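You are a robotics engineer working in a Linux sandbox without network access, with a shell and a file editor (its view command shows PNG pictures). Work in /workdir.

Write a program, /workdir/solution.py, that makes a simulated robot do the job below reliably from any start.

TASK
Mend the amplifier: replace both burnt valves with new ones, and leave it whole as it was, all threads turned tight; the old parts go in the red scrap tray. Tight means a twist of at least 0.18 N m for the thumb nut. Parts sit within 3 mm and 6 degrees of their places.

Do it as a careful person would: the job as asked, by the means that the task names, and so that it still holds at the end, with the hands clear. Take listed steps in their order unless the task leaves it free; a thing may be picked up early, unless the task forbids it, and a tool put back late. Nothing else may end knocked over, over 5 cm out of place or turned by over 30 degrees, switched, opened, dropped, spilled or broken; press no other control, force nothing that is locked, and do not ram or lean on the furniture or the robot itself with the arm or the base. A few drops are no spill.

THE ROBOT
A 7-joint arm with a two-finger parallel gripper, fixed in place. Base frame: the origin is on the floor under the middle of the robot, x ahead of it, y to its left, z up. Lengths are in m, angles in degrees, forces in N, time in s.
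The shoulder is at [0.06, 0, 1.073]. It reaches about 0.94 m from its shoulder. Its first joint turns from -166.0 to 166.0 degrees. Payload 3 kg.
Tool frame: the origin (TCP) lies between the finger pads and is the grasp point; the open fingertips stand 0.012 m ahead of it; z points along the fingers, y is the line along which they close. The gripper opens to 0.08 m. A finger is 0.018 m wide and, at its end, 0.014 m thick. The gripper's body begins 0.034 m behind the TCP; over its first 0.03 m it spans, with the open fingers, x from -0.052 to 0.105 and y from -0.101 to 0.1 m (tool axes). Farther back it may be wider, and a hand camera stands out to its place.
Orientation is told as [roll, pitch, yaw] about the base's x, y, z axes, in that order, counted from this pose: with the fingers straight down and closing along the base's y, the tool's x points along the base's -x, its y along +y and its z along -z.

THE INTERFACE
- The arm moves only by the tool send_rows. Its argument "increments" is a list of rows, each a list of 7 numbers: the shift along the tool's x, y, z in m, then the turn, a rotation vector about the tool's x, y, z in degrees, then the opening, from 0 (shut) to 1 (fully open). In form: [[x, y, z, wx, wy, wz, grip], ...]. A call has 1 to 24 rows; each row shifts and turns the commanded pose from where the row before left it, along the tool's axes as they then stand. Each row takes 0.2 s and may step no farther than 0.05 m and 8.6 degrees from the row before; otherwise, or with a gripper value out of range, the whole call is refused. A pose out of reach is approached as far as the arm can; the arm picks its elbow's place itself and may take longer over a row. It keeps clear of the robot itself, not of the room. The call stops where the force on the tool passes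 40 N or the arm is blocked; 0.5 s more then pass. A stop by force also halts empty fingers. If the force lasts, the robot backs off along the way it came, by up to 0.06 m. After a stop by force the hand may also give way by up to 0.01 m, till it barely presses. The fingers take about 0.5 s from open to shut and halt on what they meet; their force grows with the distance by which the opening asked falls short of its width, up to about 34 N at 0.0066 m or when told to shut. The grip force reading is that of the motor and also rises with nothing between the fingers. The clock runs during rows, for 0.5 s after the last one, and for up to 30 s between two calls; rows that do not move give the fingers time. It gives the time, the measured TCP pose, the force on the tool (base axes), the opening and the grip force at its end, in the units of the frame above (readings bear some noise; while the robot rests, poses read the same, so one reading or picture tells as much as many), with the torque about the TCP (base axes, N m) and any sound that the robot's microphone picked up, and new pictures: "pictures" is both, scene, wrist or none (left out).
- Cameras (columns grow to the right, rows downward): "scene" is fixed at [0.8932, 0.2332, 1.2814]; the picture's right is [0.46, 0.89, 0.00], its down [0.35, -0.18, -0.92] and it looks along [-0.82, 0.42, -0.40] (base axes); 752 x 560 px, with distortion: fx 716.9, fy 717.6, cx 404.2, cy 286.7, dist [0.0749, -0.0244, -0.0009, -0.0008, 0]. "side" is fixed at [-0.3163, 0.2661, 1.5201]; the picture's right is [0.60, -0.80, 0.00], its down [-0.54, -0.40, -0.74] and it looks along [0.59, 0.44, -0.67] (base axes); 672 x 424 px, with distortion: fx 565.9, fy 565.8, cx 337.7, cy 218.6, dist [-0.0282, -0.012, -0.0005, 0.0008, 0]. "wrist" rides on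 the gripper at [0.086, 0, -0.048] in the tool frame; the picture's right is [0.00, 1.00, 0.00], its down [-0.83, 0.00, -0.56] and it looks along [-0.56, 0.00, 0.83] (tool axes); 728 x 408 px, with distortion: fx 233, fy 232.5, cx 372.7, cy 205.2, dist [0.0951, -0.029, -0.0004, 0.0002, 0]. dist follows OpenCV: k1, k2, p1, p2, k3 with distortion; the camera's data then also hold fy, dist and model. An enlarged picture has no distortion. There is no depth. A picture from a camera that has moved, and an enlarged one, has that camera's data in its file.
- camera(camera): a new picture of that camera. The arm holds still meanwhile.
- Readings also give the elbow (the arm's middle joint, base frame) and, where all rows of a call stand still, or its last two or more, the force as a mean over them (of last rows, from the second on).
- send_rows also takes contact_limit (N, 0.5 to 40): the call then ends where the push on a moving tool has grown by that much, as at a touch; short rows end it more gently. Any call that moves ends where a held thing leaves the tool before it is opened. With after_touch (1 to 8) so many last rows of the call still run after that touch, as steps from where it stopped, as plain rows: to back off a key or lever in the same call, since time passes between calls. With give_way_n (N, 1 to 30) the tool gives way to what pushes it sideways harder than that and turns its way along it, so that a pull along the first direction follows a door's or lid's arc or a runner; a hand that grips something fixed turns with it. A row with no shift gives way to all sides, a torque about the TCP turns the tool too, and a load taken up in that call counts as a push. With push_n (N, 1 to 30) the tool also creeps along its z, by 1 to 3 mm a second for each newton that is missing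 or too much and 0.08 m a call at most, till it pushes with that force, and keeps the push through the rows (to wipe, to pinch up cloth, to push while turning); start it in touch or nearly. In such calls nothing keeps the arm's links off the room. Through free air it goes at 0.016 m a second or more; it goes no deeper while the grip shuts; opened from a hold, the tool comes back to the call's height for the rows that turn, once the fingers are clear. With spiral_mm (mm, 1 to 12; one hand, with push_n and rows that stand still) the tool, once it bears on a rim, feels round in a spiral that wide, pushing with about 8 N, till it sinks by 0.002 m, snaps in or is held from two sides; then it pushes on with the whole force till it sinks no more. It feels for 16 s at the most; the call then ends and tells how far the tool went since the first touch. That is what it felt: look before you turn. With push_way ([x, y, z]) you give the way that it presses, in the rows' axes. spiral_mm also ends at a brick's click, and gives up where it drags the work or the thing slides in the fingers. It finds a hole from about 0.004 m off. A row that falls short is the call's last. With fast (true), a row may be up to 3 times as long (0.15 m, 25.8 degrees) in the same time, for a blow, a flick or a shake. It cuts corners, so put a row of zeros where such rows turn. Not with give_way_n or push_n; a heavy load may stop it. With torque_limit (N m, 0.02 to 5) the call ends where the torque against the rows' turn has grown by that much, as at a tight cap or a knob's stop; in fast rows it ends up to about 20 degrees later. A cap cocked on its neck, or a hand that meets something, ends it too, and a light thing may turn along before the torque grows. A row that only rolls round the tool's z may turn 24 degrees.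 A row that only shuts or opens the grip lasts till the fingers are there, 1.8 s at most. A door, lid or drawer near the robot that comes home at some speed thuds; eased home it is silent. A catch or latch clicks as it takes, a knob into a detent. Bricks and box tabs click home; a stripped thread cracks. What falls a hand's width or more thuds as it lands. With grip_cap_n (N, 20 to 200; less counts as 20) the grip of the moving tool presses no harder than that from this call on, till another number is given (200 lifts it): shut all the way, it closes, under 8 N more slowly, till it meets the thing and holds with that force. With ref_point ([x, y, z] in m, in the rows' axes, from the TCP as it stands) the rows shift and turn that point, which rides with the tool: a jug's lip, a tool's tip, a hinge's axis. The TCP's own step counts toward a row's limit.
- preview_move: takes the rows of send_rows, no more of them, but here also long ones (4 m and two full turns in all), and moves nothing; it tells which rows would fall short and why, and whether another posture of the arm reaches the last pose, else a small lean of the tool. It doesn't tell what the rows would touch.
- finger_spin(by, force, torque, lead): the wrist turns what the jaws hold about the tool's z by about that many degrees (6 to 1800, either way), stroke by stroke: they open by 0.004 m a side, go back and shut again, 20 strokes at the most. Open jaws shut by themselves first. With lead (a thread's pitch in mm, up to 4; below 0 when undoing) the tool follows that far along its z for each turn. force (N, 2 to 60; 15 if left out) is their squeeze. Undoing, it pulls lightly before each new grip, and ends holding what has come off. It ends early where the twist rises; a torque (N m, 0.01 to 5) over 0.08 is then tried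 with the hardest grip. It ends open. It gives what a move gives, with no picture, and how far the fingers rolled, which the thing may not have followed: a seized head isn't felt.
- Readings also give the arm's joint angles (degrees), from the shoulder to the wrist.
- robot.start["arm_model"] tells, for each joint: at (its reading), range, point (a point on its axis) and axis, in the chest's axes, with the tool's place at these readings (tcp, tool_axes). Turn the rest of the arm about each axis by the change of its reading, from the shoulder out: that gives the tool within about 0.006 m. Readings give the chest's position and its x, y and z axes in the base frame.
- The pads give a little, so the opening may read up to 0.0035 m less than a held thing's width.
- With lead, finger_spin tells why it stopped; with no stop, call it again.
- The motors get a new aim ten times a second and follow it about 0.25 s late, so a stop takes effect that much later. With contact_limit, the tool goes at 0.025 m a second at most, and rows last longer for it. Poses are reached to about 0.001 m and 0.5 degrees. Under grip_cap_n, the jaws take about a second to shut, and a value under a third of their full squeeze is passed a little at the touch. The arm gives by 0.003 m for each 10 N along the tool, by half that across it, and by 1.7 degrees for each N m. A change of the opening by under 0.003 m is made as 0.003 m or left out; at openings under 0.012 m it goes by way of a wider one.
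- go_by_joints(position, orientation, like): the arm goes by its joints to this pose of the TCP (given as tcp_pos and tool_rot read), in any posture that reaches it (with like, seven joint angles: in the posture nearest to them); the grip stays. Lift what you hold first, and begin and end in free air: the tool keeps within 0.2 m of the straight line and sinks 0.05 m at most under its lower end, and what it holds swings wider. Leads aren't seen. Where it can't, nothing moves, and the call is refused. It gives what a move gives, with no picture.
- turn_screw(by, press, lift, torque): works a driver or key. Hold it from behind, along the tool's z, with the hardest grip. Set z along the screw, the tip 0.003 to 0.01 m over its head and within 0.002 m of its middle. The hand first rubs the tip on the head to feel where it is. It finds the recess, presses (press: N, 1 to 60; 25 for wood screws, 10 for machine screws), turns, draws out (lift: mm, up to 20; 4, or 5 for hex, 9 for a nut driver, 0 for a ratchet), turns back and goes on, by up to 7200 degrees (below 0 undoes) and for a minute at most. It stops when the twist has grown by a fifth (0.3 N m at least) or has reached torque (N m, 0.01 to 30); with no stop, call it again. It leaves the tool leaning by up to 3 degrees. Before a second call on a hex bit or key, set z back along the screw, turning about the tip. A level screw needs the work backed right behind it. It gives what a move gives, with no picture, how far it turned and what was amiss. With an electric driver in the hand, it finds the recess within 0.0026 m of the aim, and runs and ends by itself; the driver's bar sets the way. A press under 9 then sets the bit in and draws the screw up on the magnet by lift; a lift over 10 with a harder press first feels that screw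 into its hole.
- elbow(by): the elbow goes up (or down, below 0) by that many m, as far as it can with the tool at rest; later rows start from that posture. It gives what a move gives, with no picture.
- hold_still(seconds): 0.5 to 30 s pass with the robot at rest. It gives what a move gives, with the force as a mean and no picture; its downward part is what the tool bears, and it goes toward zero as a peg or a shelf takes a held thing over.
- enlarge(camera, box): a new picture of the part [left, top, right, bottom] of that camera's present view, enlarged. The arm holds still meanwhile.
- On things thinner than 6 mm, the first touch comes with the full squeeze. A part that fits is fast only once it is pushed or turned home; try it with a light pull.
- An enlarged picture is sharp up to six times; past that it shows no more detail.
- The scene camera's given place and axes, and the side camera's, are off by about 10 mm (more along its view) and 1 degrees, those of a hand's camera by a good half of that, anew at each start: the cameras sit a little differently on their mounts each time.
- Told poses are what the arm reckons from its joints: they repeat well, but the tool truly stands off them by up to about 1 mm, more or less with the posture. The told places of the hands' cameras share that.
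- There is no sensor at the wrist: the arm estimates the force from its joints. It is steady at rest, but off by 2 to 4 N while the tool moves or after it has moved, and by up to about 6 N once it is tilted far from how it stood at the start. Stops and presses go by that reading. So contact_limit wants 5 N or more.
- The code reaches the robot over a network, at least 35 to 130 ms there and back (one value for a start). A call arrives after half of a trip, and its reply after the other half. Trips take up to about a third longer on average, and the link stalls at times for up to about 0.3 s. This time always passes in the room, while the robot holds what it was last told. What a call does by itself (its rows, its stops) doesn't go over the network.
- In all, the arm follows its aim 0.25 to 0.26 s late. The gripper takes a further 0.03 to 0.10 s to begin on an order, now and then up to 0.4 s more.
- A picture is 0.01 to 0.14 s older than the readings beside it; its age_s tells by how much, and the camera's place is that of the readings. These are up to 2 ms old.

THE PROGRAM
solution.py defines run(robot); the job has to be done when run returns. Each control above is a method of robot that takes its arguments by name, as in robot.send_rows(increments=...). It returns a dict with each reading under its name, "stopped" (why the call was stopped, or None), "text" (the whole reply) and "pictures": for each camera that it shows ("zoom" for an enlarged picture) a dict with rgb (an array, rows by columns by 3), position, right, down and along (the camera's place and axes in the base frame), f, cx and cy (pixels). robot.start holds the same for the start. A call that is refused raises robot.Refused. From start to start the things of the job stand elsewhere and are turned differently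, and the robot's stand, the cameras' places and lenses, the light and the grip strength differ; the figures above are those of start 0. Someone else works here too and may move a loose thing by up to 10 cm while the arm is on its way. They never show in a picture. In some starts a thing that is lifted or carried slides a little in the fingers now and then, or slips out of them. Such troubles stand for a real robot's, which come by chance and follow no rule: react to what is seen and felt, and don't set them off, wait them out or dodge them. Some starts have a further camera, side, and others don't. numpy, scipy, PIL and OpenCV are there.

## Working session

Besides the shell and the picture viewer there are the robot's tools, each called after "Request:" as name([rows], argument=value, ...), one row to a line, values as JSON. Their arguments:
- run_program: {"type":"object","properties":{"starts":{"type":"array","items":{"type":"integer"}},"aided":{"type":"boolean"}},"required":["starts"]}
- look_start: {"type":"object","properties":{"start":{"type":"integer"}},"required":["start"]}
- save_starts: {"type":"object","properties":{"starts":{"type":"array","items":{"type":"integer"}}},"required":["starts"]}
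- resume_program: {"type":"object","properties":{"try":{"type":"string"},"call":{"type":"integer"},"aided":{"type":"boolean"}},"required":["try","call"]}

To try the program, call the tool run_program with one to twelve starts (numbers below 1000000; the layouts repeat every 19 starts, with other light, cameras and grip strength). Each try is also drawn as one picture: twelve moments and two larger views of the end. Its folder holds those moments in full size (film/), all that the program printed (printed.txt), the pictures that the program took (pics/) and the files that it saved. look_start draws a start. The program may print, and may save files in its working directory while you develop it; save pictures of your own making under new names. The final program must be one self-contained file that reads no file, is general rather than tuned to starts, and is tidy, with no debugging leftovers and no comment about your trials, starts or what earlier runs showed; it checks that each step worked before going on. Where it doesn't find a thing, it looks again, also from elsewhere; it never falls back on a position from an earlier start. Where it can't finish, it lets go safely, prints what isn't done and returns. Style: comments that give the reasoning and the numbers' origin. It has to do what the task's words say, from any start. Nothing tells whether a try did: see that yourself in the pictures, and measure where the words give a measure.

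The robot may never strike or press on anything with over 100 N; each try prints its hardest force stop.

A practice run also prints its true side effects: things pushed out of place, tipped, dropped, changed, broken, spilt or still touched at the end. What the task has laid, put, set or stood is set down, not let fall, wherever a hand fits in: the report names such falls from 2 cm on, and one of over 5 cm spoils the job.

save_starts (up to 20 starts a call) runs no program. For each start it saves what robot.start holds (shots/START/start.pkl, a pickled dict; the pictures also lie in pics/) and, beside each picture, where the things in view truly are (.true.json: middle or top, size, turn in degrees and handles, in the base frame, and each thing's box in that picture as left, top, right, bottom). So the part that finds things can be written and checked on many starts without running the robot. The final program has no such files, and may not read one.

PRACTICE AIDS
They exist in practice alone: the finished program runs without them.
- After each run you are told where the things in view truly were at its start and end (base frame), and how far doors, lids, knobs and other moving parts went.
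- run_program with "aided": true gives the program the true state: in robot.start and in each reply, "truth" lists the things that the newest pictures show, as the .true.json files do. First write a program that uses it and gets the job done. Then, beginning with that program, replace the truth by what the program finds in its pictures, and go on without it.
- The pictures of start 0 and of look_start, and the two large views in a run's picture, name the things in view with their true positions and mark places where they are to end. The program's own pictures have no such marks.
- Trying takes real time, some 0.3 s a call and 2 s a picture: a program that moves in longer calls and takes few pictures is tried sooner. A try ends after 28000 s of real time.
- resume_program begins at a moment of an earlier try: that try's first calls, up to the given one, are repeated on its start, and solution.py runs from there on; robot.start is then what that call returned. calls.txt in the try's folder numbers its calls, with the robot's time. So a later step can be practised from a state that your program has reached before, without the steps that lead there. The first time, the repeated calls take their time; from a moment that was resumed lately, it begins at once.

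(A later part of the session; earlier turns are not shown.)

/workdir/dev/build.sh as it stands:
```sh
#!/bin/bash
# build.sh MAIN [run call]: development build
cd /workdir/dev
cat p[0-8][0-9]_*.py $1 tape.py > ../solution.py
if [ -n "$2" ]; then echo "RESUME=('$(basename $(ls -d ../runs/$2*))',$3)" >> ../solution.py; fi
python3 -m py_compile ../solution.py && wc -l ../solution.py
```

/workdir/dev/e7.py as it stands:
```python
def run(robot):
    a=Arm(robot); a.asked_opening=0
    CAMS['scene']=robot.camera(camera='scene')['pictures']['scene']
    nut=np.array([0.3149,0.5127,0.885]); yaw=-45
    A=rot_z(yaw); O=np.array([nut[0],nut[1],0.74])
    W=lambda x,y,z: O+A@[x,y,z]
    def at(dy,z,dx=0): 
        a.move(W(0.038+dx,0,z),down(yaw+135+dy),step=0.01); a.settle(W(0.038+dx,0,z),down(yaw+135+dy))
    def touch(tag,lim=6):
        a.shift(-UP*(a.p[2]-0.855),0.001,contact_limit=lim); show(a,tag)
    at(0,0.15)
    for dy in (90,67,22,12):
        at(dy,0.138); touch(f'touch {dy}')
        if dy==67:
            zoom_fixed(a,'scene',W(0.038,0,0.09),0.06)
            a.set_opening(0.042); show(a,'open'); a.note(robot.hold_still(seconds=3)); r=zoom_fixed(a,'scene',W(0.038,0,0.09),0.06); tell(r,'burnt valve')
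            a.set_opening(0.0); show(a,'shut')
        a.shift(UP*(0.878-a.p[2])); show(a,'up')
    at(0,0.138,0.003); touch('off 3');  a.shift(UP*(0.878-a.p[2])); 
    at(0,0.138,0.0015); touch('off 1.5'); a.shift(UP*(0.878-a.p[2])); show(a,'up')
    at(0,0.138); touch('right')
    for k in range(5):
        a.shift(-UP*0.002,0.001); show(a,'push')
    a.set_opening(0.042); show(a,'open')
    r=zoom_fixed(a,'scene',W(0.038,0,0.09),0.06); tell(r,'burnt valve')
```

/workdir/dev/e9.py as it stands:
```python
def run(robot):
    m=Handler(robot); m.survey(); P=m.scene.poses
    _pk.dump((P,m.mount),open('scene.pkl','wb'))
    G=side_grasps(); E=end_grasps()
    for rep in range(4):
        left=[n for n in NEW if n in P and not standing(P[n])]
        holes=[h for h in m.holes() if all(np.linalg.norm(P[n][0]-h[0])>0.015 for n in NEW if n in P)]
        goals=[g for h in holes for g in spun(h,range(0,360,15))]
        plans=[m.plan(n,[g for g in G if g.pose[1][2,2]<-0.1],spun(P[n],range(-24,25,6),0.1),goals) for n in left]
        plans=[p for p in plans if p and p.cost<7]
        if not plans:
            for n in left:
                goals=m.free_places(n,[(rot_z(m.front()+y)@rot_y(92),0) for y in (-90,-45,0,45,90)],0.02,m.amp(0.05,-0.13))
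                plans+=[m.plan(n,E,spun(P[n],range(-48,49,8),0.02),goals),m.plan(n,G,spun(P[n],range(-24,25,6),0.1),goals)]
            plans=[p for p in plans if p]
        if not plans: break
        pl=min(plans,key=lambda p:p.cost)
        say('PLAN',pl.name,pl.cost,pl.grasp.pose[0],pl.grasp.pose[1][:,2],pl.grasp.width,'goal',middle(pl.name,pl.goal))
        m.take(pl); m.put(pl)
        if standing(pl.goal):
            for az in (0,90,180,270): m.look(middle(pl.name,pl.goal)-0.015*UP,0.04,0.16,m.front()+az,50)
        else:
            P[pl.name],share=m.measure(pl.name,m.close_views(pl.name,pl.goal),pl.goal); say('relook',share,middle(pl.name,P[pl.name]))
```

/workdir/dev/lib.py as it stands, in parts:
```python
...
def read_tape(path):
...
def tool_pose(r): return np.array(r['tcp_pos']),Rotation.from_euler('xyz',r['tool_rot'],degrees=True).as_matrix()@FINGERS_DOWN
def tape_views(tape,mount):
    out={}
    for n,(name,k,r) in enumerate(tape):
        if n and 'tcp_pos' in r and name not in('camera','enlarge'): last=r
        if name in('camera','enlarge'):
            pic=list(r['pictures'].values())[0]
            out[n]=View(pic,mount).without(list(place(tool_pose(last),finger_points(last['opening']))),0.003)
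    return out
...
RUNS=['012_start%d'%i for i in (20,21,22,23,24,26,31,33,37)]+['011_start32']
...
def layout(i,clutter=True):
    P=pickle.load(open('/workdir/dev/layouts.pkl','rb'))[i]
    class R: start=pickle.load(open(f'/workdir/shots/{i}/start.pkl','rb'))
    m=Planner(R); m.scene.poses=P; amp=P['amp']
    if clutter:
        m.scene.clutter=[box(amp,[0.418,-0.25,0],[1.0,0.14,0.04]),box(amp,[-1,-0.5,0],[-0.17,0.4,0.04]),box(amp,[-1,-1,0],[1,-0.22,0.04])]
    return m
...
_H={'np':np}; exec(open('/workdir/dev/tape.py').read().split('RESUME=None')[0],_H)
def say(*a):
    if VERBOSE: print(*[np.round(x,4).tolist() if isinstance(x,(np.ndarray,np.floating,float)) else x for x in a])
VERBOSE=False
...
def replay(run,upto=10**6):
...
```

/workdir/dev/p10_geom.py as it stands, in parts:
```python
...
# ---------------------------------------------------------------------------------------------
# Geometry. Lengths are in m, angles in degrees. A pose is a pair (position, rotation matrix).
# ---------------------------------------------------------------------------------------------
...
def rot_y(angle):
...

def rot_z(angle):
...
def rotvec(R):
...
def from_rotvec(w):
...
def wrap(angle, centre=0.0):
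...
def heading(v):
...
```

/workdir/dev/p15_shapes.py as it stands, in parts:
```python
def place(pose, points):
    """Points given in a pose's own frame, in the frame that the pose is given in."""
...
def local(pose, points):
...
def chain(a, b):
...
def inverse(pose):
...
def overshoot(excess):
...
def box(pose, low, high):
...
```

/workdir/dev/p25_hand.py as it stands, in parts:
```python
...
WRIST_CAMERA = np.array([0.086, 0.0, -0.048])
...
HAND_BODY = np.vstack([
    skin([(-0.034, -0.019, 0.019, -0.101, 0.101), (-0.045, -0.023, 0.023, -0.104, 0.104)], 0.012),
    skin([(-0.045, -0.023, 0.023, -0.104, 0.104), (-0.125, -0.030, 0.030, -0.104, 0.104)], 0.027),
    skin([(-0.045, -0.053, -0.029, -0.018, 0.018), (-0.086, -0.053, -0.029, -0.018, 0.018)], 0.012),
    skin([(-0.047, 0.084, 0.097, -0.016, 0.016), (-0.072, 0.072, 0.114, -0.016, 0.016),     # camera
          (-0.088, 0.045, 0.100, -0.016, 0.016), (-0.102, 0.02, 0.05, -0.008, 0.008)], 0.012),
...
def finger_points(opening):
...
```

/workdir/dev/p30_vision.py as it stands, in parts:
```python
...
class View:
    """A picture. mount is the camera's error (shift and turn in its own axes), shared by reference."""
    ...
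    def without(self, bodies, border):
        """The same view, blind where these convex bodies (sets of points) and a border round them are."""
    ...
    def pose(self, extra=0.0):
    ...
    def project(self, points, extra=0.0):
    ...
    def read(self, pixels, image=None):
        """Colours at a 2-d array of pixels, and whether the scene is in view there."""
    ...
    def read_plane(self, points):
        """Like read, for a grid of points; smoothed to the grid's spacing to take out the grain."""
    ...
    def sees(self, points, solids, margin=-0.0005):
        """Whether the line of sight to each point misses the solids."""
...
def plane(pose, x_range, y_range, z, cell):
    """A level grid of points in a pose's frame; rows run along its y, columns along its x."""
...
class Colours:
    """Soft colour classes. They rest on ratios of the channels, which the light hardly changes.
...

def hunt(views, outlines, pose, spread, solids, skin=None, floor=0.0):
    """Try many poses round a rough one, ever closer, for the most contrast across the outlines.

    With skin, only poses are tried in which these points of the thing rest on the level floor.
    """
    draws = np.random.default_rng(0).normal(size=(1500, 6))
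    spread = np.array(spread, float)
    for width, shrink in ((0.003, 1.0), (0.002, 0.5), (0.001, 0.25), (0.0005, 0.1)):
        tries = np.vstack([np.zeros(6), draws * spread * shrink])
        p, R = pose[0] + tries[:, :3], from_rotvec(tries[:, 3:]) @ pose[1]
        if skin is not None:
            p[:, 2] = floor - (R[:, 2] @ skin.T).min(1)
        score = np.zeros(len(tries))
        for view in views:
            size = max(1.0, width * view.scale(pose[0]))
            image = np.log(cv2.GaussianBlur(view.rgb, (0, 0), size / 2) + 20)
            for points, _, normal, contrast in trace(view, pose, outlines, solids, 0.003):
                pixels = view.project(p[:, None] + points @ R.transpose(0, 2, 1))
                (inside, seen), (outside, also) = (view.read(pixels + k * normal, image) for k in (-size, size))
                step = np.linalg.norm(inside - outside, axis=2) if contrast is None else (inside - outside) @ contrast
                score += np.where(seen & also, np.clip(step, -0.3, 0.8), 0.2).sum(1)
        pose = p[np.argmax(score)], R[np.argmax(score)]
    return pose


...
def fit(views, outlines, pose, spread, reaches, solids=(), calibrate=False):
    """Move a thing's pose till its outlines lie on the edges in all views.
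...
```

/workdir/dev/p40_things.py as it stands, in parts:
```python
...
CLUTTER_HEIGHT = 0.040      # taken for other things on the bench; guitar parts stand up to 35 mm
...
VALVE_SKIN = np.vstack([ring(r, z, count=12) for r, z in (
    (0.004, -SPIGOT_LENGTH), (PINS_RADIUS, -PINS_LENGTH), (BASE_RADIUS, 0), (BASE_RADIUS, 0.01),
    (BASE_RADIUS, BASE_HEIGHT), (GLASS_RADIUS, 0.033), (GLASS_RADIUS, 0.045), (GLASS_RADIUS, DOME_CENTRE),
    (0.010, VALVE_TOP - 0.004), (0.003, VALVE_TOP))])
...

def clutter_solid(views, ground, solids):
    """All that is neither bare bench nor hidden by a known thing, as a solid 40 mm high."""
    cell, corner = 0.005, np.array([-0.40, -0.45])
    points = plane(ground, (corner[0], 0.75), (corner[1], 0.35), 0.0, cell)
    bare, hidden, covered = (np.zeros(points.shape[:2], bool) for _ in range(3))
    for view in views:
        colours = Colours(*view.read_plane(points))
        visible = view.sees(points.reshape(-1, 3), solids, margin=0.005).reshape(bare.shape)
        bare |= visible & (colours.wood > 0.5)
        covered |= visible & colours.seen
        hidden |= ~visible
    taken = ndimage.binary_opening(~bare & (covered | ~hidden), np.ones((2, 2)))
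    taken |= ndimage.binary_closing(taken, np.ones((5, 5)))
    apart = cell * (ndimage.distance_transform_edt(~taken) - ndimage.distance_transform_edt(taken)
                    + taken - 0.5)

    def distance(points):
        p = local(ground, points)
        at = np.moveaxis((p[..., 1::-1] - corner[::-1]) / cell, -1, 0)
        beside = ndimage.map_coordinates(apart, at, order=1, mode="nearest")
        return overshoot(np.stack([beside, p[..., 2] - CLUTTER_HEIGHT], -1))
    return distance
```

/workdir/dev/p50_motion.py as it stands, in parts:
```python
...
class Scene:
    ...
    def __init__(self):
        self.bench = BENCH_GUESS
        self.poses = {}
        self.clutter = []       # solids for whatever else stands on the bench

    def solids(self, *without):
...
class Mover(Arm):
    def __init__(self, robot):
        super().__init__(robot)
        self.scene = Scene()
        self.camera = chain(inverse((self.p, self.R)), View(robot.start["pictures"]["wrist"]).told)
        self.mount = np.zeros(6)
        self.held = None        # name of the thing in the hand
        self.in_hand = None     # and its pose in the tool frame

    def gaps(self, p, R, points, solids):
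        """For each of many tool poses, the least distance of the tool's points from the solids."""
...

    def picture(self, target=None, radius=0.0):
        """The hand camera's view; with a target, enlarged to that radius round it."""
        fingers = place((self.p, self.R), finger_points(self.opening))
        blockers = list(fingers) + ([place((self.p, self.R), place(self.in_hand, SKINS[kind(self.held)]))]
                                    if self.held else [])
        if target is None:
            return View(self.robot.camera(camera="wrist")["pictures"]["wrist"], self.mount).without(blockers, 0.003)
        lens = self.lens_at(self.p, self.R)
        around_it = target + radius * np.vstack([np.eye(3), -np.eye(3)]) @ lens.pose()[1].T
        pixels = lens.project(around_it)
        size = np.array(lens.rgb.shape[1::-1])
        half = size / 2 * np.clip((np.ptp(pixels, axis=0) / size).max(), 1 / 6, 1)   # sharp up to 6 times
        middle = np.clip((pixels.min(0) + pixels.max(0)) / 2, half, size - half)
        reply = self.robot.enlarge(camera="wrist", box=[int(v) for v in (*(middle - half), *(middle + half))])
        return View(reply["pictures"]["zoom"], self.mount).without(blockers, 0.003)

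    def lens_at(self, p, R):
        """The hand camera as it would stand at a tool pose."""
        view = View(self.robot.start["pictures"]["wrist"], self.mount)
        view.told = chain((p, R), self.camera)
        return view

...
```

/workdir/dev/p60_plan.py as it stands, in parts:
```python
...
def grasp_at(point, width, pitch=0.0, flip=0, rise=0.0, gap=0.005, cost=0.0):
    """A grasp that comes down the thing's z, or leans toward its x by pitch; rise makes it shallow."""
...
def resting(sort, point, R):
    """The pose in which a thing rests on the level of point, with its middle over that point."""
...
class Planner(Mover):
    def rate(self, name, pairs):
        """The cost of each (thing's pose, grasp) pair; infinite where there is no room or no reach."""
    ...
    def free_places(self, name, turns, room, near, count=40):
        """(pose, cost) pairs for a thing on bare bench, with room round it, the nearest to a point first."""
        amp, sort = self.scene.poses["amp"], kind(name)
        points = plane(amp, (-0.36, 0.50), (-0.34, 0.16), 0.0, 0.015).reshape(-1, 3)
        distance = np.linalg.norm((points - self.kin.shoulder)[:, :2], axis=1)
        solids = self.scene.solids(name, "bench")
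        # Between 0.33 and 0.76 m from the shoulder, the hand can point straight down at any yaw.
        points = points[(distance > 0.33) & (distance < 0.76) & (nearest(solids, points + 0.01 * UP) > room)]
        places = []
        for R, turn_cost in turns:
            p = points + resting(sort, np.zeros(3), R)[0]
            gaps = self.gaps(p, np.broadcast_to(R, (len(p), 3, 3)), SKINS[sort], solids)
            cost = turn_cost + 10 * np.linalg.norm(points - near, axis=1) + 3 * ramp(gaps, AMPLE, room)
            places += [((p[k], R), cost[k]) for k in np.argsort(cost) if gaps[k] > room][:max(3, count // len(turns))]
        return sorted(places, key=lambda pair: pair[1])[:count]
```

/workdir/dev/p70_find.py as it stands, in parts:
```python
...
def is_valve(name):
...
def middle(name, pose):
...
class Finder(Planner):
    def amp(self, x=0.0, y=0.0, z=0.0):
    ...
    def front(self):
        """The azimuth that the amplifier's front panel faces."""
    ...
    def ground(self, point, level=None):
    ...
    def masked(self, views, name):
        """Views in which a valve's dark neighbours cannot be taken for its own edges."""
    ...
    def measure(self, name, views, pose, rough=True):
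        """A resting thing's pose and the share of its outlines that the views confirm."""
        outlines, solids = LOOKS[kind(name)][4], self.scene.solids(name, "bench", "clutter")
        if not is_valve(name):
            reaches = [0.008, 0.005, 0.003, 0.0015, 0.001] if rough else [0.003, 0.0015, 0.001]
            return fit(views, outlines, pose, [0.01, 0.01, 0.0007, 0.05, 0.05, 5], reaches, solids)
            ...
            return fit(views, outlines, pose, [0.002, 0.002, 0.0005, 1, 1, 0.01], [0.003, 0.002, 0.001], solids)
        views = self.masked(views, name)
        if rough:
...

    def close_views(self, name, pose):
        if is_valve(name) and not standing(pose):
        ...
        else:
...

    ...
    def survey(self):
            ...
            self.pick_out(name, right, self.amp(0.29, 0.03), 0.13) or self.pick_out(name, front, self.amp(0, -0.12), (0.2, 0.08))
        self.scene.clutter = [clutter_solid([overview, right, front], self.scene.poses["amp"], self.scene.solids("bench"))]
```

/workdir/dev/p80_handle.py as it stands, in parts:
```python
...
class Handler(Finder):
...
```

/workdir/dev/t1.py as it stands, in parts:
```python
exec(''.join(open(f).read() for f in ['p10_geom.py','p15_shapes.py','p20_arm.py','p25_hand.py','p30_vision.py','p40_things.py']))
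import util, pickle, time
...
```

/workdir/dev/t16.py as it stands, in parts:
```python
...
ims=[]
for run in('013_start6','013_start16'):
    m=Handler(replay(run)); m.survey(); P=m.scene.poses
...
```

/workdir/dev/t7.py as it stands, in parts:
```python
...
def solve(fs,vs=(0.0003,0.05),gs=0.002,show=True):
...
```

View /workdir/pics/a.png

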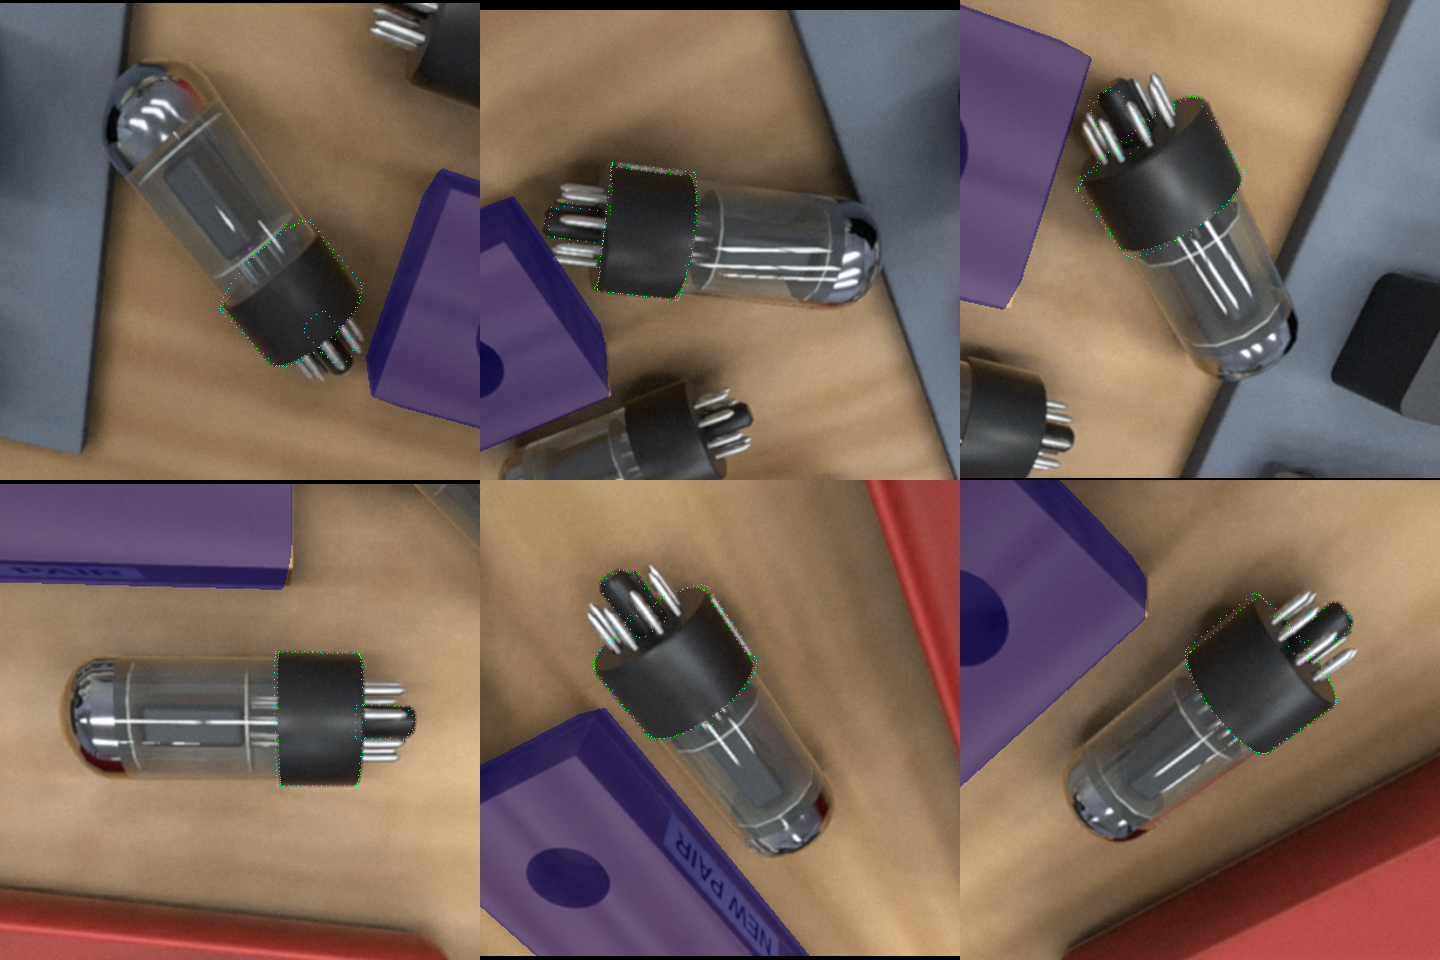

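```bash
cd /workdir/dev; cat > t17.py <<'E'
from lib import *
class H(Handler):
    def measure(self,name,views,pose,rough=True):
        r=super().measure(name,views,pose,rough)
        if is_valve(name):
            print('rough',np.round(middle(name,pose),4),heading(pose[1][:,2]))
            sol=self.scene.solids(name,'bench','clutter')
            for v in self.masked(views,name):
                p0=resting('new',self.ground(middle(name,r[0]))[0],rot_z(heading(r[0][1][:,2]))@rot_y(92))
                p=hunt([v],valve_outlines,p0,[0.006,0.006,0,0,0,8],sol,VALVE_SKIN,self.scene.bench)
                p,s=fit([v],valve_outlines,p,[0.002,0.002,0.0001,0.1,0.1,3],[0.002,0.0015,0.001],sol)
                print('  ',np.round(middle(name,p),4),round(heading(p[1][:,2]),1),round(s,2),'eye',np.round(local(p,v.pose()[0]),3),v.picture.get('age_s'))
        return r
m=H(replay('013_start16')); m.survey()
T=read_tape('013_start16')
for n in range(20,37):
    name,k,r=T[n]
    if name=='enlarge': print(n,np.round(1000*(r['pictures']['zoom']['position']-chain(tool_pose(T[n-1][2]),m.camera)[0]),2), r.get('time'),T[n-1][2]['time'])
E
python3 t17.py; ALL=1 ./lg 013_start16 21 30
```

```text
rough [0.7544 0.2968 0.7555] -93.12085006427114
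   [0.7559 0.2934 0.7552] -82.9 0.6 eye [-0.175 -0.041  0.046] 0.032
   [0.7557 0.2938 0.7552] -83.5 0.57 eye [-0.153  0.079 -0.024] 0.016
   [0.7558 0.2934 0.7552] -85.2 0.73 eye [-0.155 -0.061 -0.048] 0.028
rough [0.6761 0.2926 0.7555] 138.87914993572892
   [0.6752 0.2927 0.7552] 133.8 0.88 eye [-0.18  -0.003  0.015] 0.044
   [0.6755 0.2935 0.7552] 133.7 0.71 eye [-0.154  0.067 -0.046] 0.039
   [0.6751 0.2933 0.7552] 132.4 0.68 eye [-0.154 -0.077 -0.03 ] 0.019
21 [-1.1  -0.53 -0.15] None 33.9
23 [-1.09 -0.14  1.  ] None 36.8
25 [-1.35 -0.14 -0.15] None 41.1
27 [-1.03 -2.47  0.21] None 46.4
29 [ 0.03 -2.38  0.59] None 49.0
31 [ 0.53 -2.44  0.02] None 51.2
34 [-1.57 -0.83  0.  ] None 56.7
36 [-1.28 -2.42 -0.15] None 59.7
#21 enlarge wrist [255,98,615,300]
@21 pick_out holder 1.4904 0.9846 [0.6824,0.3726,0.7479] 133.5649
#22 send_r 10r t37 [0.383,0.3634,1.0367] [0,0,75] F [0,-1,-3] o 0.08 0 q [45,-8,3,133,0,55,-27] 
#23 enlarge wrist [161,26,627,287]
#24 send_r 11r t41 [0.7617,0.3457,0.8828] [0,0,60] F [1,-1,-1] o 0.08 0 q [29,57,-5,58,5,65,-36] 
#25 enlarge wrist [195,28,504,201]
#26 send_r 19r t46 [0.7435,0.3268,0.8628] [0,0,-165] F [-1,-3,-1] o 0.08 0 q [15,53,16,69,-15,60,-162] 
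#27 enlarge wrist [275,103,561,263]
#28 send_r 9r t49 [0.6596,0.2882,0.8481] [9,12,-119] F [0,0,-3] o 0.08 0 q [4,35,21,111,-30,23,-194] 
#29 enlarge wrist [311,52,626,229]
@29 pick_out new 0 0.7925 0.4738 [0.757,0.2926,0.7578] -80.2662
#30 send_r 3r t51 [0.6346,0.2327,0.8675] [5,14,-134] F [0,0,-2] o 0.08 0 q [-2,27,22,122,-24,19,-187] 
```

```bash
cd /workdir/dev; cat > t18.py <<'E'
from lib import *
for run in('013_start16','013_start6'):
  T=read_tape(run)
  c=chain(inverse(tool_pose(T[0][2])),View(T[0][2]['pictures']['wrist']).told); print(0,np.round(1000*c[0],2),np.round(rotvec(c[1]),2))
  for n in range(1,60):
    name,k,r=T[n]
    if name in('enlarge','camera'):
        last=[t[2] for t in T[:n] if 'tcp_pos' in t[2]][-1]
        c=chain(inverse(tool_pose(last)),View(list(r['pictures'].values())[0]).told)
        print(n,name,np.round(1000*c[0],2),np.round(rotvec(c[1]),2),last['tool_rot'],list(r.keys()) if n<4 else '')
E
python3 t18.py | cut -c1-200 | head -42
```

```text
0 [ 86.3   -1.25 -47.5 ] [-26.78 -26.74  87.01]
2 camera [ 87.1   -0.28 -47.25] [-26.68 -26.85  87.14] [-0.1, 0.1, 38.9] ['stopped', 'text', 'taken', 'truth', 'pictures']
4 enlarge [ 85.44  -0.34 -46.43] [-26.43 -26.65  87.  ] [-0.7, 19.6, 44.7] 
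6 enlarge [ 86.69  -0.15 -46.11] [-26.67 -26.72  87.03] [-2.2, 15.2, 44.6] 
8 enlarge [ 86.14  -0.85 -47.5 ] [-26.8  -26.76  87.16] [0.0, 0.0, -29.9] 
10 enlarge [ 86.82  -0.78 -47.64] [-26.75 -26.78  87.13] [1.4, -24.8, 44.9] 
12 enlarge [ 86.24   1.23 -47.31] [-26.84 -26.75  87.14] [-0.4, -0.2, 135.1] 
14 enlarge [ 84.42   0.58 -47.15] [-26.83 -26.85  87.11] [0.1, -0.1, -134.9] 
17 enlarge [ 87.2   -0.33 -47.1 ] [-26.74 -26.74  86.99] [4.7, 14.3, 45.1] 
19 enlarge [ 86.71  -0.54 -47.  ] [-26.84 -26.8   86.98] [0.2, 0.2, 45.0] 
21 enlarge [ 87.31  -0.56 -47.36] [-26.69 -26.69  87.12] [-0.2, -0.3, 60.1] 
23 enlarge [ 86.72  -0.24 -48.5 ] [-26.73 -26.51  86.81] [-0.1, 0.2, 74.9] 
25 enlarge [ 87.09  -0.15 -47.36] [-26.74 -26.76  87.04] [0.1, -0.3, 60.2] 
27 enlarge [ 84.67   0.88 -47.69] [-26.81 -26.74  87.01] [0.4, -0.2, -165.3] 
29 enlarge [ 8.440e+01  7.000e-02 -4.831e+01] [-26.79 -26.74  87.14] [9.0, 11.9, -118.9] 
31 enlarge [ 84.97   0.86 -47.67] [-26.9  -26.77  87.02] [5.1, 14.4, -134.3] 
34 enlarge [ 86.69   0.48 -47.5 ] [-26.75 -26.75  86.99] [0.1, -0.2, 105.0] 
36 enlarge [ 85.02   1.17 -47.35] [-26.85 -26.84  87.1 ] [-0.1, -0.1, -179.9] 
38 enlarge [ 86.81   0.15 -46.96] [-26.82 -26.69  86.98] [-5.9, 5.5, 99.7] 
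44 enlarge [ 87.14  -0.3  -47.43] [-26.72 -26.78  87.07] [0.1, -2.1, 45.3] 
50 enlarge [ 86.92  -0.09 -48.05] [-26.77 -26.84  87.07] [-0.1, 0.1, 44.9] 
52 enlarge [ 85.44   1.41 -47.46] [-26.88 -26.82  87.14] [-0.1, 0.3, -179.8] 
54 enlarge [ 84.84   0.29 -47.8 ] [-26.74 -26.79  87.07] [-0.1, -0.2, -119.9] 
57 enlarge [ 86.98  -0.6  -47.67] [-26.76 -26.68  86.94] [0.0, -2.2, 44.2] 
0 [ 84.5  -0.7 -47.3] [-26.87 -26.79  87.09]
3 camera [ 85.66  -0.59 -47.5 ] [-26.83 -26.83  87.13] [-0.1, 0.0, 61.9] ['stopped', 'text', 'taken', 'truth', 'pictures']
5 enlarge [ 85.35  -0.69 -47.18] [-26.78 -26.99  87.2 ] [1.2, 20.0, 45.4] 
7 enlarge [ 85.71  -1.35 -47.68] [-26.98 -26.86  87.16] [-7.4, 13.3, 44.1] 
9 enlarge [ 84.56  -0.22 -47.65] [-26.79 -26.72  87.01] [0.2, -0.1, -30.4] 
11 enlarge [ 85.05  -1.08 -47.22] [-26.84 -26.88  87.21] [-0.9, -24.8, 45.3] 
13 enlarge [ 87.12  -1.09 -47.4 ] [-26.79 -26.93  87.09] [0.0, 0.0, 120.0] 
15 enlarge [ 86.33   1.79 -47.04] [-26.66 -26.87  87.23] [0.3, 0.3, -149.7] 
17 enlarge [ 86.26  -1.2  -47.19] [-26.88 -26.87  87.13] [4.5, 14.7, 60.2] 
19 enlarge [ 86.13  -1.1  -47.1 ] [-26.83 -26.88  87.12] [0.2, 0.2, 60.3] 
21 enlarge [ 86.14  -1.34 -47.6 ] [-26.79 -26.89  87.15] [-0.1, -0.2, 59.9] 
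23 enlarge [ 86.2   -1.31 -47.69] [-26.9  -26.82  87.1 ] [-0.4, -0.2, 74.8] 
25 enlarge [ 86.95  -0.84 -47.21] [-26.72 -26.98  87.13] [0.5, 0.0, 105.4] 
27 enlarge [ 84.46  -0.23 -47.25] [-26.78 -26.79  87.07] [0.4, -0.1, -30.4] 
30 enlarge [ 86.46  -1.05 -47.3 ] [-26.84 -26.82  87.13] [-0.1, 0.2, 75.0] 
32 enlarge [ 85.88  -1.26 -47.76] [-26.89 -26.73  87.05] [7.6, 12.7, 75.7] 
34 enlarge [ 86.99  -1.38 -47.45] [-26.87 -26.83  87.16] [0.2, 0.1, 90.3] 
36 enlarge [ 86.52   0.36 -48.15] [-26.7  -26.76  86.95] [-0.1, -0.1, 179.9] 
```

```bash
cd /workdir/dev; cat > t18.py <<'E'
from lib import *
for run in['013_start16','013_start6']+RUNS[:5]:
  T=read_tape(run); A=[];b=[];held=[]
  for n in range(0,len(T)):
    name,k,r=T[n]
    if name in('enlarge','camera','start'):
        last=[t[2] for t in T[:n+1] if 'tcp_pos' in t[2]][-1]; p,R=tool_pose(last)
        pic=r['pictures'].get('zoom') or r['pictures']['wrist']
        A.append(np.hstack([R,np.eye(3)])); b.append(View(pic).told[0]-p)
        if last['opening']<0.033:
            for t in r['truth']:
                if t['name']=='power valve' and np.linalg.norm(t['centre']-p)<0.03: held.append((np.round(1000*local((p,R),t['centre']),1).tolist(),round(last['tool_rot'][2])))
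  x=np.linalg.lstsq(np.vstack(A),np.hstack(b),rcond=None)[0]; res=(np.hstack(b)-np.vstack(A)@x).reshape(-1,3)
  print(run,np.round(1000*x,2),'res',np.round(1000*res.std(0),2),held)
print(T[4][2]['truth'][0])
E
python3 t18.py | cut -c1-300; grep -n "hold_s" ../runs/00[6-9]*/printed.txt | head -3
```

```text
013_start16 [ 8.578e+01  2.000e-02 -4.794e+01 -4.100e-01 -1.130e+00 -5.100e-01] res [0.29 0.23 0.37] [([-4.1, -0.1, 6.5], 45), ([-11.8, -0.5, 1.8], 45), ([-11.4, -0.3, 1.7], 45), ([-11.4, -0.1, 0.7], 45)]
013_start6 [ 8.575e+01 -1.000e-02 -4.682e+01  1.050e+00 -7.000e-01  6.200e-01] res [0.28 0.31 0.24] [([18.4, -0.7, 3.6], 46), ([-9.7, -0.3, 0.3], 45), ([-11.1, -0.2, 0.3], 45), ([11.9, 0.1, 5.8], -135)]
012_start20 [ 8.634e+01  1.000e-02 -4.655e+01 -6.300e-01  7.200e-01  4.000e-01] res [0.19 0.22 0.16] []
012_start21 [ 8.586e+01 -1.000e-02 -4.718e+01 -5.300e-01 -9.400e-01  3.400e-01] res [0.17 0.24 0.21] []
012_start22 [ 8.579e+01  3.000e-02 -4.747e+01 -4.100e-01 -9.300e-01  5.000e-02] res [0.15 0.26 0.17] []
012_start23 [ 8.577e+01 -7.000e-02 -4.737e+01 -5.400e-01  7.200e-01  1.700e-01] res [0.21 0.15 0.19] []
012_start24 [ 85.67  -0.16 -46.24   0.96  -0.1    1.19] res [0.31 0.32 0.38] []
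{'name': 'retainer bar', 'centre': [0.103, 0.654, 0.874], 'size': [0.112, 0.032, 0.008], 'yaw': -45.0, 'tilt': 0, 'foot_top_z': [0.87, 0.878]}
```

```bash
cd /workdir/dev; python3 - <<'E'
s=open('p30_vision.py').read()
old=s[s.index("def hunt("):s.index("        score = np.zeros(len(tries))")]
new='''def hunt(views, outlines, pose, spread, solids):
    """Try many poses round a rough one, ever closer, for the most contrast across the outlines."""
    draws = np.random.default_rng(0).normal(size=(1000, 6))
    for width, shrink in ((0.003, 1.0), (0.002, 0.5), (0.001, 0.25), (0.0005, 0.1)):
        tries = np.vstack([np.zeros(6), draws * spread * shrink])
        p, R = pose[0] + tries[:, :3], from_rotvec(tries[:, 3:]) @ pose[1]
'''
s=s.replace(old,new)
open('p30_vision.py','w').write(s)

s=open('p50_motion.py').read()
s=s.replace('''        self.camera = chain(inverse((self.p, self.R)), View(robot.start["pictures"]["wrist"]).told)
''','''        self.camera = WRIST_CAMERA, self.R.T @ View(robot.start["pictures"]["wrist"]).told[1]
''')
old=s[s.index("    def picture(self"):s.index("    def lens_at")]
new='''    def picture(self, target=None, radius=0.0):
        """The hand camera's view; with a target, enlarged to that radius round it."""
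        if target is None:
            view = View(self.robot.camera(camera="wrist")["pictures"]["wrist"], self.mount)
        else:
            lens = self.lens_at(self.p, self.R)
            pixels = lens.project(target + radius * np.vstack([np.eye(3), -np.eye(3)]) @ lens.pose()[1].T)
            size = np.array(lens.rgb.shape[1::-1])
            half = size / 2 * np.clip((np.ptp(pixels, axis=0) / size).max(), 1 / 6, 1)   # sharp up to 6 times
            centre = np.clip((pixels.min(0) + pixels.max(0)) / 2, half, size - half)
            reply = self.robot.enlarge(camera="wrist", box=[int(v) for v in (*(centre - half), *(centre + half))])
            view = View(reply["pictures"]["zoom"], self.mount)
        # The picture's own told place is a millimetre off the TCP's; hand and eye have to agree.
        view.told = place((self.p, self.R), WRIST_CAMERA), view.told[1]
        return view.without(place((self.p, self.R), finger_points(self.opening)), 0.002)

'''
s=s.replace(old,new)
open('p50_motion.py','w').write(s)

s=open('p70_find.py').read()
old=s[s.index("        views = self.masked(views, name)"):s.index("    def close_views")]
new='''        views, found = self.masked(views, name), []
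        level = np.append(middle(name, pose)[:2], place(pose, VALVE_SKIN)[:, 2].min())
        # On its base and its thinner glass a valve dips by 2 degrees; with its pins on the holder, by 11.
        for dip, doubt in ((2, 0.0), (11, 0.08)) if rough else [(None, 0.0)]:
            if rough:
                pose = resting("new", level, rot_z(heading(pose[1][:, 2])) @ rot_y(90 + dip))
                pose = hunt(views, outlines, pose, [0.006, 0.006, 0, 0, 0, 10], solids)
            pose, share = fit(views, outlines, pose, [0.002, 0.002, 0.0004, 0.3, 0.3, 3], [0.002, 0.0015, 0.001], solids)
            found.append((share - doubt, pose))
        share, pose = max(found, key=lambda pair: pair[0])
        return pose, share

'''
s=s.replace(old,new)
open('p70_find.py','w').write(s)

s=open('p40_things.py').read()
s=s.replace('''    taken |= ndimage.binary_closing(taken, np.ones((5, 5)))
''','''    taken |= ndimage.binary_closing(taken, np.ones((5, 5)))
    # The floor and the bench's legs can have its colour, but only as loose patches and narrow tongues.
    parts, _ = ndimage.label(~taken)
    taken = parts != parts[tuple(np.int32(-corner[::-1] / cell))]
''')
open('p40_things.py','w').write(s)

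s=open('e9.py').read()
s=s.replace('''goals=m.free_places(n,[(rot_z(m.front()+y)@rot_y(92),0) for y in (-90,-45,0,45,90)],0.02,m.amp(0.05,-0.13))''',
'''goals=m.free_places(n,[(rot_z(m.front()+y)@rot_y(92),0) for y in (-60,-30,0,30,60)],0.012,m.amp(0.05,-0.13))
                after=m.rate(n,[(g,grasp_at([0,0,0.045],0.0286,60,180,0.005)) for g,_ in goals])
                goals=[(g,c+a) for (g,c),a in zip(goals,after) if a<20]''').replace("range(4)","range(5)")
open('e9.py','w').write(s)
E
./build.sh e9.py
```

```text
1447 ../solution.py
```

Request:
run_program(starts=[6,16], aided=true)

```text
start 6: the program ran to its end; ended at 60 s after 36 calls; force stops 0; side effects: none; picture: runs/014_start6/film.png
truly, at the start (base frame, m): retainer bar middle [0.244, 0.583, 0.874], turned -45.0 degrees; power valve middle [0.444, 0.376, 0.755], turned -141.0 degrees; power valve middle [0.6, 0.408, 0.755], turned 115.0 degrees; thumb nut middle [0.244, 0.583, 0.885], turned -45.0 degrees; burnt valve middle [0.217, 0.61, 0.829], turned -45.0 degrees; burnt valve middle [0.271, 0.556, 0.829], turned -45.0 degrees; red scrap tray top [0.372, 0.292, 0.744], turned 137.0 degrees
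truly, at the end (base frame, m): retainer bar middle [0.244, 0.583, 0.874], turned -45.0 degrees; power valve middle [0.444, 0.376, 0.755], turned -141.0 degrees; power valve middle [0.6, 0.408, 0.755], turned 115.0 degrees; thumb nut middle [0.244, 0.583, 0.885], turned -45.0 degrees; burnt valve middle [0.217, 0.61, 0.829], turned -45.0 degrees; burnt valve middle [0.271, 0.556, 0.829], turned -45.0 degrees; red scrap tray top [0.372, 0.292, 0.744], turned 137.0 degrees; valve holder middle [0.475, 0.426, 0.752], turned -45.0 degrees; scrap tray middle [0.372, 0.292, 0.756], turned -43.0 degrees; bridge pickup middle [0.619, 0.265, 0.761], turned 45.0 degrees; large pickup ring middle [0.569, 0.216, 0.757], turned 45.0 degrees; parts board middle [0.578, 0.224, 0.749], turned -45.0 degrees; neck pickup middle [0.664, 0.31, 0.761], turned 45.0 degrees; switch washer middle [0.453, 0.164, 0.756], turned -45.0 degrees; leaflet middle [0.474, 0.671, 0.882], turned -45.0 degrees; small pickup ring middle [0.521, 0.168, 0.757], turned 45.0 degrees

start 16: the program ran to its end; ended at 59 s after 36 calls; force stops 0; side effects: none; picture: runs/014_start16/film.png
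truly, at the start (base frame, m): retainer bar middle [0.456, 0.513, 0.874], turned -45.0 degrees; power valve middle [0.676, 0.294, 0.755], turned -146.0 degrees; power valve middle [0.757, 0.295, 0.755], turned -4.0 degrees; thumb nut middle [0.456, 0.513, 0.885], turned -45.0 degrees; burnt valve middle [0.429, 0.54, 0.829], turned -45.0 degrees; burnt valve middle [0.483, 0.486, 0.829], turned -45.0 degrees; red scrap tray top [0.573, 0.239, 0.744], turned 126.0 degrees; scrap tray middle [0.573, 0.239, 0.756], turned -54.0 degrees; amplifier chassis middle [0.481, 0.537, 0.815], turned -45.0 degrees
truly, at the end (base frame, m): retainer bar middle [0.456, 0.513, 0.874], turned -45.0 degrees; power valve middle [0.676, 0.294, 0.755], turned -146.0 degrees; power valve middle [0.757, 0.295, 0.755], turned -4.0 degrees; thumb nut middle [0.456, 0.513, 0.885], turned -45.0 degrees; burnt valve middle [0.429, 0.54, 0.829], turned -45.0 degrees; burnt valve middle [0.483, 0.486, 0.829], turned -45.0 degrees; red scrap tray top [0.573, 0.239, 0.744], turned 126.0 degrees; valve holder middle [0.683, 0.373, 0.752], turned -46.0 degrees; scrap tray middle [0.573, 0.239, 0.756], turned -54.0 degrees; bridge pickup middle [0.823, 0.21, 0.761], turned 44.0 degrees; large pickup ring middle [0.772, 0.161, 0.757], turned 44.0 degrees; parts board middle [0.781, 0.17, 0.749], turned -46.0 degrees; neck pickup middle [0.869, 0.254, 0.761], turned 44.0 degrees; switch washer middle [0.655, 0.112, 0.756], turned -46.0 degrees; small pickup ring middle [0.723, 0.114, 0.757], turned 44.0 degrees; switch nut middle [0.69, 0.075, 0.758], turned -46.0 degrees
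```

```bash
cd /workdir/dev; ./lg 014_start6; ./lg 014_start16
```

```text
@15 calibrate [0.2435,0.5836,0.7385] -45.0247 0.9234 [-0.005,-0.0014,0.0003,-0.0272,0.1905,-0.5734]
@17 pick_out card 1.0 1.0 [0.5681,0.4684,0.7465] -45.435
@17 pick_out tray 0.7321 1.0 [0.3709,0.2921,0.7458] -43.4414
@21 pick_out holder 1.479 0.9731 [0.4749,0.4262,0.7466] 134.9329
@30 pick_out new 0 0.8899 0.7946 [0.6,0.4084,0.7539] 34.5325
@36 pick_out new 1 0.8169 0.6908 [0.4436,0.3769,0.754] 138.5702
@14 calibrate [0.4556,0.5129,0.7395] -44.9774 0.9002 [-0.0017,-0.0037,-0.0012,-0.1893,0.0292,0.1094]
@17 pick_out card 1.0 0.9375 [0.8053,0.3793,0.7475] -45.1186
@17 pick_out tray 0.785 1.0 [0.5726,0.2389,0.7465] 126.4583
@21 pick_out holder 1.5071 0.9784 [0.6828,0.3737,0.7475] 133.7044
@30 pick_out new 0 0.8007 0.5881 [0.7564,0.2949,0.7549] -83.8739
@36 pick_out new 1 0.7114 0.6883 [0.6755,0.2944,0.7552] 133.0256
```

```bash
cd /workdir/dev; cat > t16.py <<'E'
from t13 import *
import pickle
for run in('014_start6','014_start16'):
    m=Handler(replay(run)); m.survey(); P=m.scene.poses
    goals=m.free_places('new 0',[(rot_z(m.front()+y)@rot_y(92),0) for y in (-60,-30,0,30,60)],0.012,m.amp(0.05,-0.13))
    print(len(goals))
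    sol=m.scene.solids('new 0')
    for g,c in goals[:12:3]:
      print(np.round(local(P['amp'],middle('new',g)),3),round(wrap(heading(g[1][:,2])-m.front())),round(c,1))
      for pitch in (60,70):
        gr=grasp_at([0,0,0.045],0.0286,pitch,180,0.005); p,R=chain(g,gr.pose)
        print('   ',pitch,m.rate('new 0',[(g,gr)]),m.gaps(p[None],R[None],finger_points(0.0386).reshape(-1,3),sol),m.gaps(p[None],R[None],HAND_BODY,sol),m.gaps(p[None],R[None],HAND_BODY,sol[:1]),m.kin.solve(p,R)[1])
E
python3 t16.py
```

```text
40
[ 0.044 -0.129  0.016] -60 0.0
    60 [inf] [0.00441216] [-0.00187682] [0.0078141] [ True]
    70 [inf] [0.00525602] [0.00416041] [0.02699449] [ True]
[ 0.044 -0.131  0.016] 30 0.0
    60 [inf] [0.00441216] [-0.03015167] [0.0078141] [False]
    70 [inf] [0.00525602] [-0.01300551] [0.02699449] [ True]
[ 0.061 -0.131  0.016] -30 0.1
    60 [inf] [0.00441216] [-0.03015097] [0.0078141] [ True]
    70 [inf] [0.00525602] [-0.01300551] [0.02699449] [ True]
[ 0.061 -0.129  0.016] 60 0.1
    60 [inf] [0.00441216] [-0.0075752] [0.0078141] [False]
    70 [inf] [0.00525602] [-0.00179365] [0.02699449] [ True]
40
[ 0.044 -0.129  0.016] -60 0.0
    60 [inf] [0.00441216] [-0.00187682] [0.0078141] [ True]
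    70 [inf] [0.00525602] [0.00416041] [0.02699449] [ True]
[ 0.044 -0.131  0.016] 30 0.0
    60 [inf] [0.00441216] [-0.030151] [0.0078141] [False]
    70 [inf] [0.00525602] [-0.01300551] [0.02699449] [ True]
[ 0.061 -0.131  0.016] -30 0.1
    60 [inf] [0.00441216] [-0.0281263] [0.0078141] [ True]
    70 [inf] [0.00525602] [-0.01300551] [0.02699449] [ True]
[ 0.061 -0.129  0.016] 60 0.1
    60 [inf] [0.00441216] [-0.00257611] [0.0078141] [ True]
    70 [inf] [0.00525602] [0.00308149] [0.02699449] [ True]
```

```bash
cd /workdir/dev; python3 - <<'E'
s=open('p40_things.py').read()
old=s[s.index("def clutter_solid"):]
new='''def map_bench(views, ground, solids):
    """Returns the y of the bench's front edge, and a solid for all that is not bare bench behind it.

    What the known solids hide in every view counts as bare; what no view covers, as taken.
    """
    cell, corner = 0.005, np.array([-0.40, -0.45])
    points = plane(ground, (corner[0], 0.75), (corner[1], 0.35), 0.0, cell)
    bare, hidden, covered = (np.zeros(points.shape[:2], bool) for _ in range(3))
    for view in views:
        colours = Colours(*view.read_plane(points))
        visible = view.sees(points.reshape(-1, 3), solids, margin=0.005).reshape(bare.shape)
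        bare |= visible & (colours.wood > 0.5)
        covered |= visible & colours.seen
        hidden |= ~visible
    taken = ndimage.binary_opening(~bare & (covered | ~hidden), np.ones((2, 2)))
    taken |= ndimage.binary_closing(taken, np.ones((5, 5)))
    # The floor and the bench's legs can have its colour, but only in loose patches and narrow tongues.
    parts, _ = ndimage.label(~taken)
    row, column = np.int32(-corner[::-1] / cell)
    taken = parts != parts[row, column]
    edge = int(np.median(np.argmin(taken[:, column - 30:column + 40], axis=0)))
    taken[:edge + 2] = False
    apart = cell * (ndimage.distance_transform_edt(~taken) - ndimage.distance_transform_edt(taken) + taken - 0.5)

    def distance(points):
        p = local(ground, points)
        at = np.moveaxis((p[..., 1::-1] - corner[::-1]) / cell, -1, 0)
        beside = ndimage.map_coordinates(apart, at, order=1, mode="nearest")
        return overshoot(np.stack([beside, p[..., 2] - CLUTTER_HEIGHT], -1))
    return corner[1] + cell * edge, distance
'''
s=s.replace(old,new)
open('p40_things.py','w').write(s)

s=open('p50_motion.py').read()
s=s.replace('''        self.clutter = []       # solids for whatever else stands on the bench
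''','''        self.edge = -np.inf     # of the bench's front, along the amplifier's y
        self.clutter = []       # solids for whatever else stands on the bench
''')
open('p50_motion.py','w').write(s)

s=open('p60_plan.py').read()
s=s.replace('''        solids = self.scene.solids(name, "bench")
''','''        solids = self.scene.solids(name, "bench") + [lambda points: local(amp, points)[..., 1] - self.scene.edge]
''')
open('p60_plan.py','w').write(s)

s=open('p70_find.py').read()
s=s.replace('''        self.scene.clutter = [clutter_solid([overview, right, front], self.scene.poses["amp"], self.scene.solids("bench"))]
''','''        self.scene.edge, clutter = map_bench([overview, right, front], self.scene.poses["amp"], self.scene.solids("bench"))
        self.scene.clutter = [clutter]
''')
open('p70_find.py','w').write(s)
s=open('e9.py').read()
s=s.replace("grasp_at([0,0,0.045],0.0286,60,180,0.005)","grasp_at([0,0,0.049],0.0286,70,180,0.005)")
open('e9.py','w').write(s)
s=open('lib.py').read()
s=s.replace("m.scene.clutter=[box(amp,[0.418,-0.25,0],[1.0,0.14,0.04]),box(amp,[-1,-0.5,0],[-0.17,0.4,0.04]),box(amp,[-1,-1,0],[1,-0.22,0.04])]","m.scene.clutter=[box(amp,[0.425,-0.2,0],[1.0,0.14,0.04]),box(amp,[-1,-0.22,0],[-0.19,0.4,0.04])]; m.scene.edge=-0.22")
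s=s.replace("m=Planner(R)","m=Handler(R)")
open('lib.py','w').write(s)
E
cat > offline.py <<'E'
from lib import *
import sys
VERBOSE=True
exec(open(sys.argv[1]).read()); _pk=pickle
import os; os.chdir('/tmp')
run(replay(sys.argv[2]))
E
sed -i 's/^def say(\*a):/def say(*a,**k):/; s/    if VERBOSE: print/    print/' lib.py
python3 offline.py e9.py 014_start6 | tail -2;  python3 offline.py e9.py 014_start16 | tail -2; ./build.sh e9.py
```

```text
pick_out new 1 0.8169 0.6908 [0.4436, 0.3769, 0.754] 138.5702
PLAN new 0 2.5902 [-0.005, 0.0, 0.01] [1.0, 0.0, -0.0] 0.032 goal [0.183, 0.4595, 0.7542]
pick_out new 1 0.7114 0.6883 [0.6755, 0.2944, 0.7552] 133.0256
PLAN new 0 3.5112 [-0.0049, 0.0, 0.0311] [0.9848, 0.0, 0.1736] 0.0286 goal [0.3952, 0.3887, 0.7551]
1454 ../solution.pytape ended
tape ended
```

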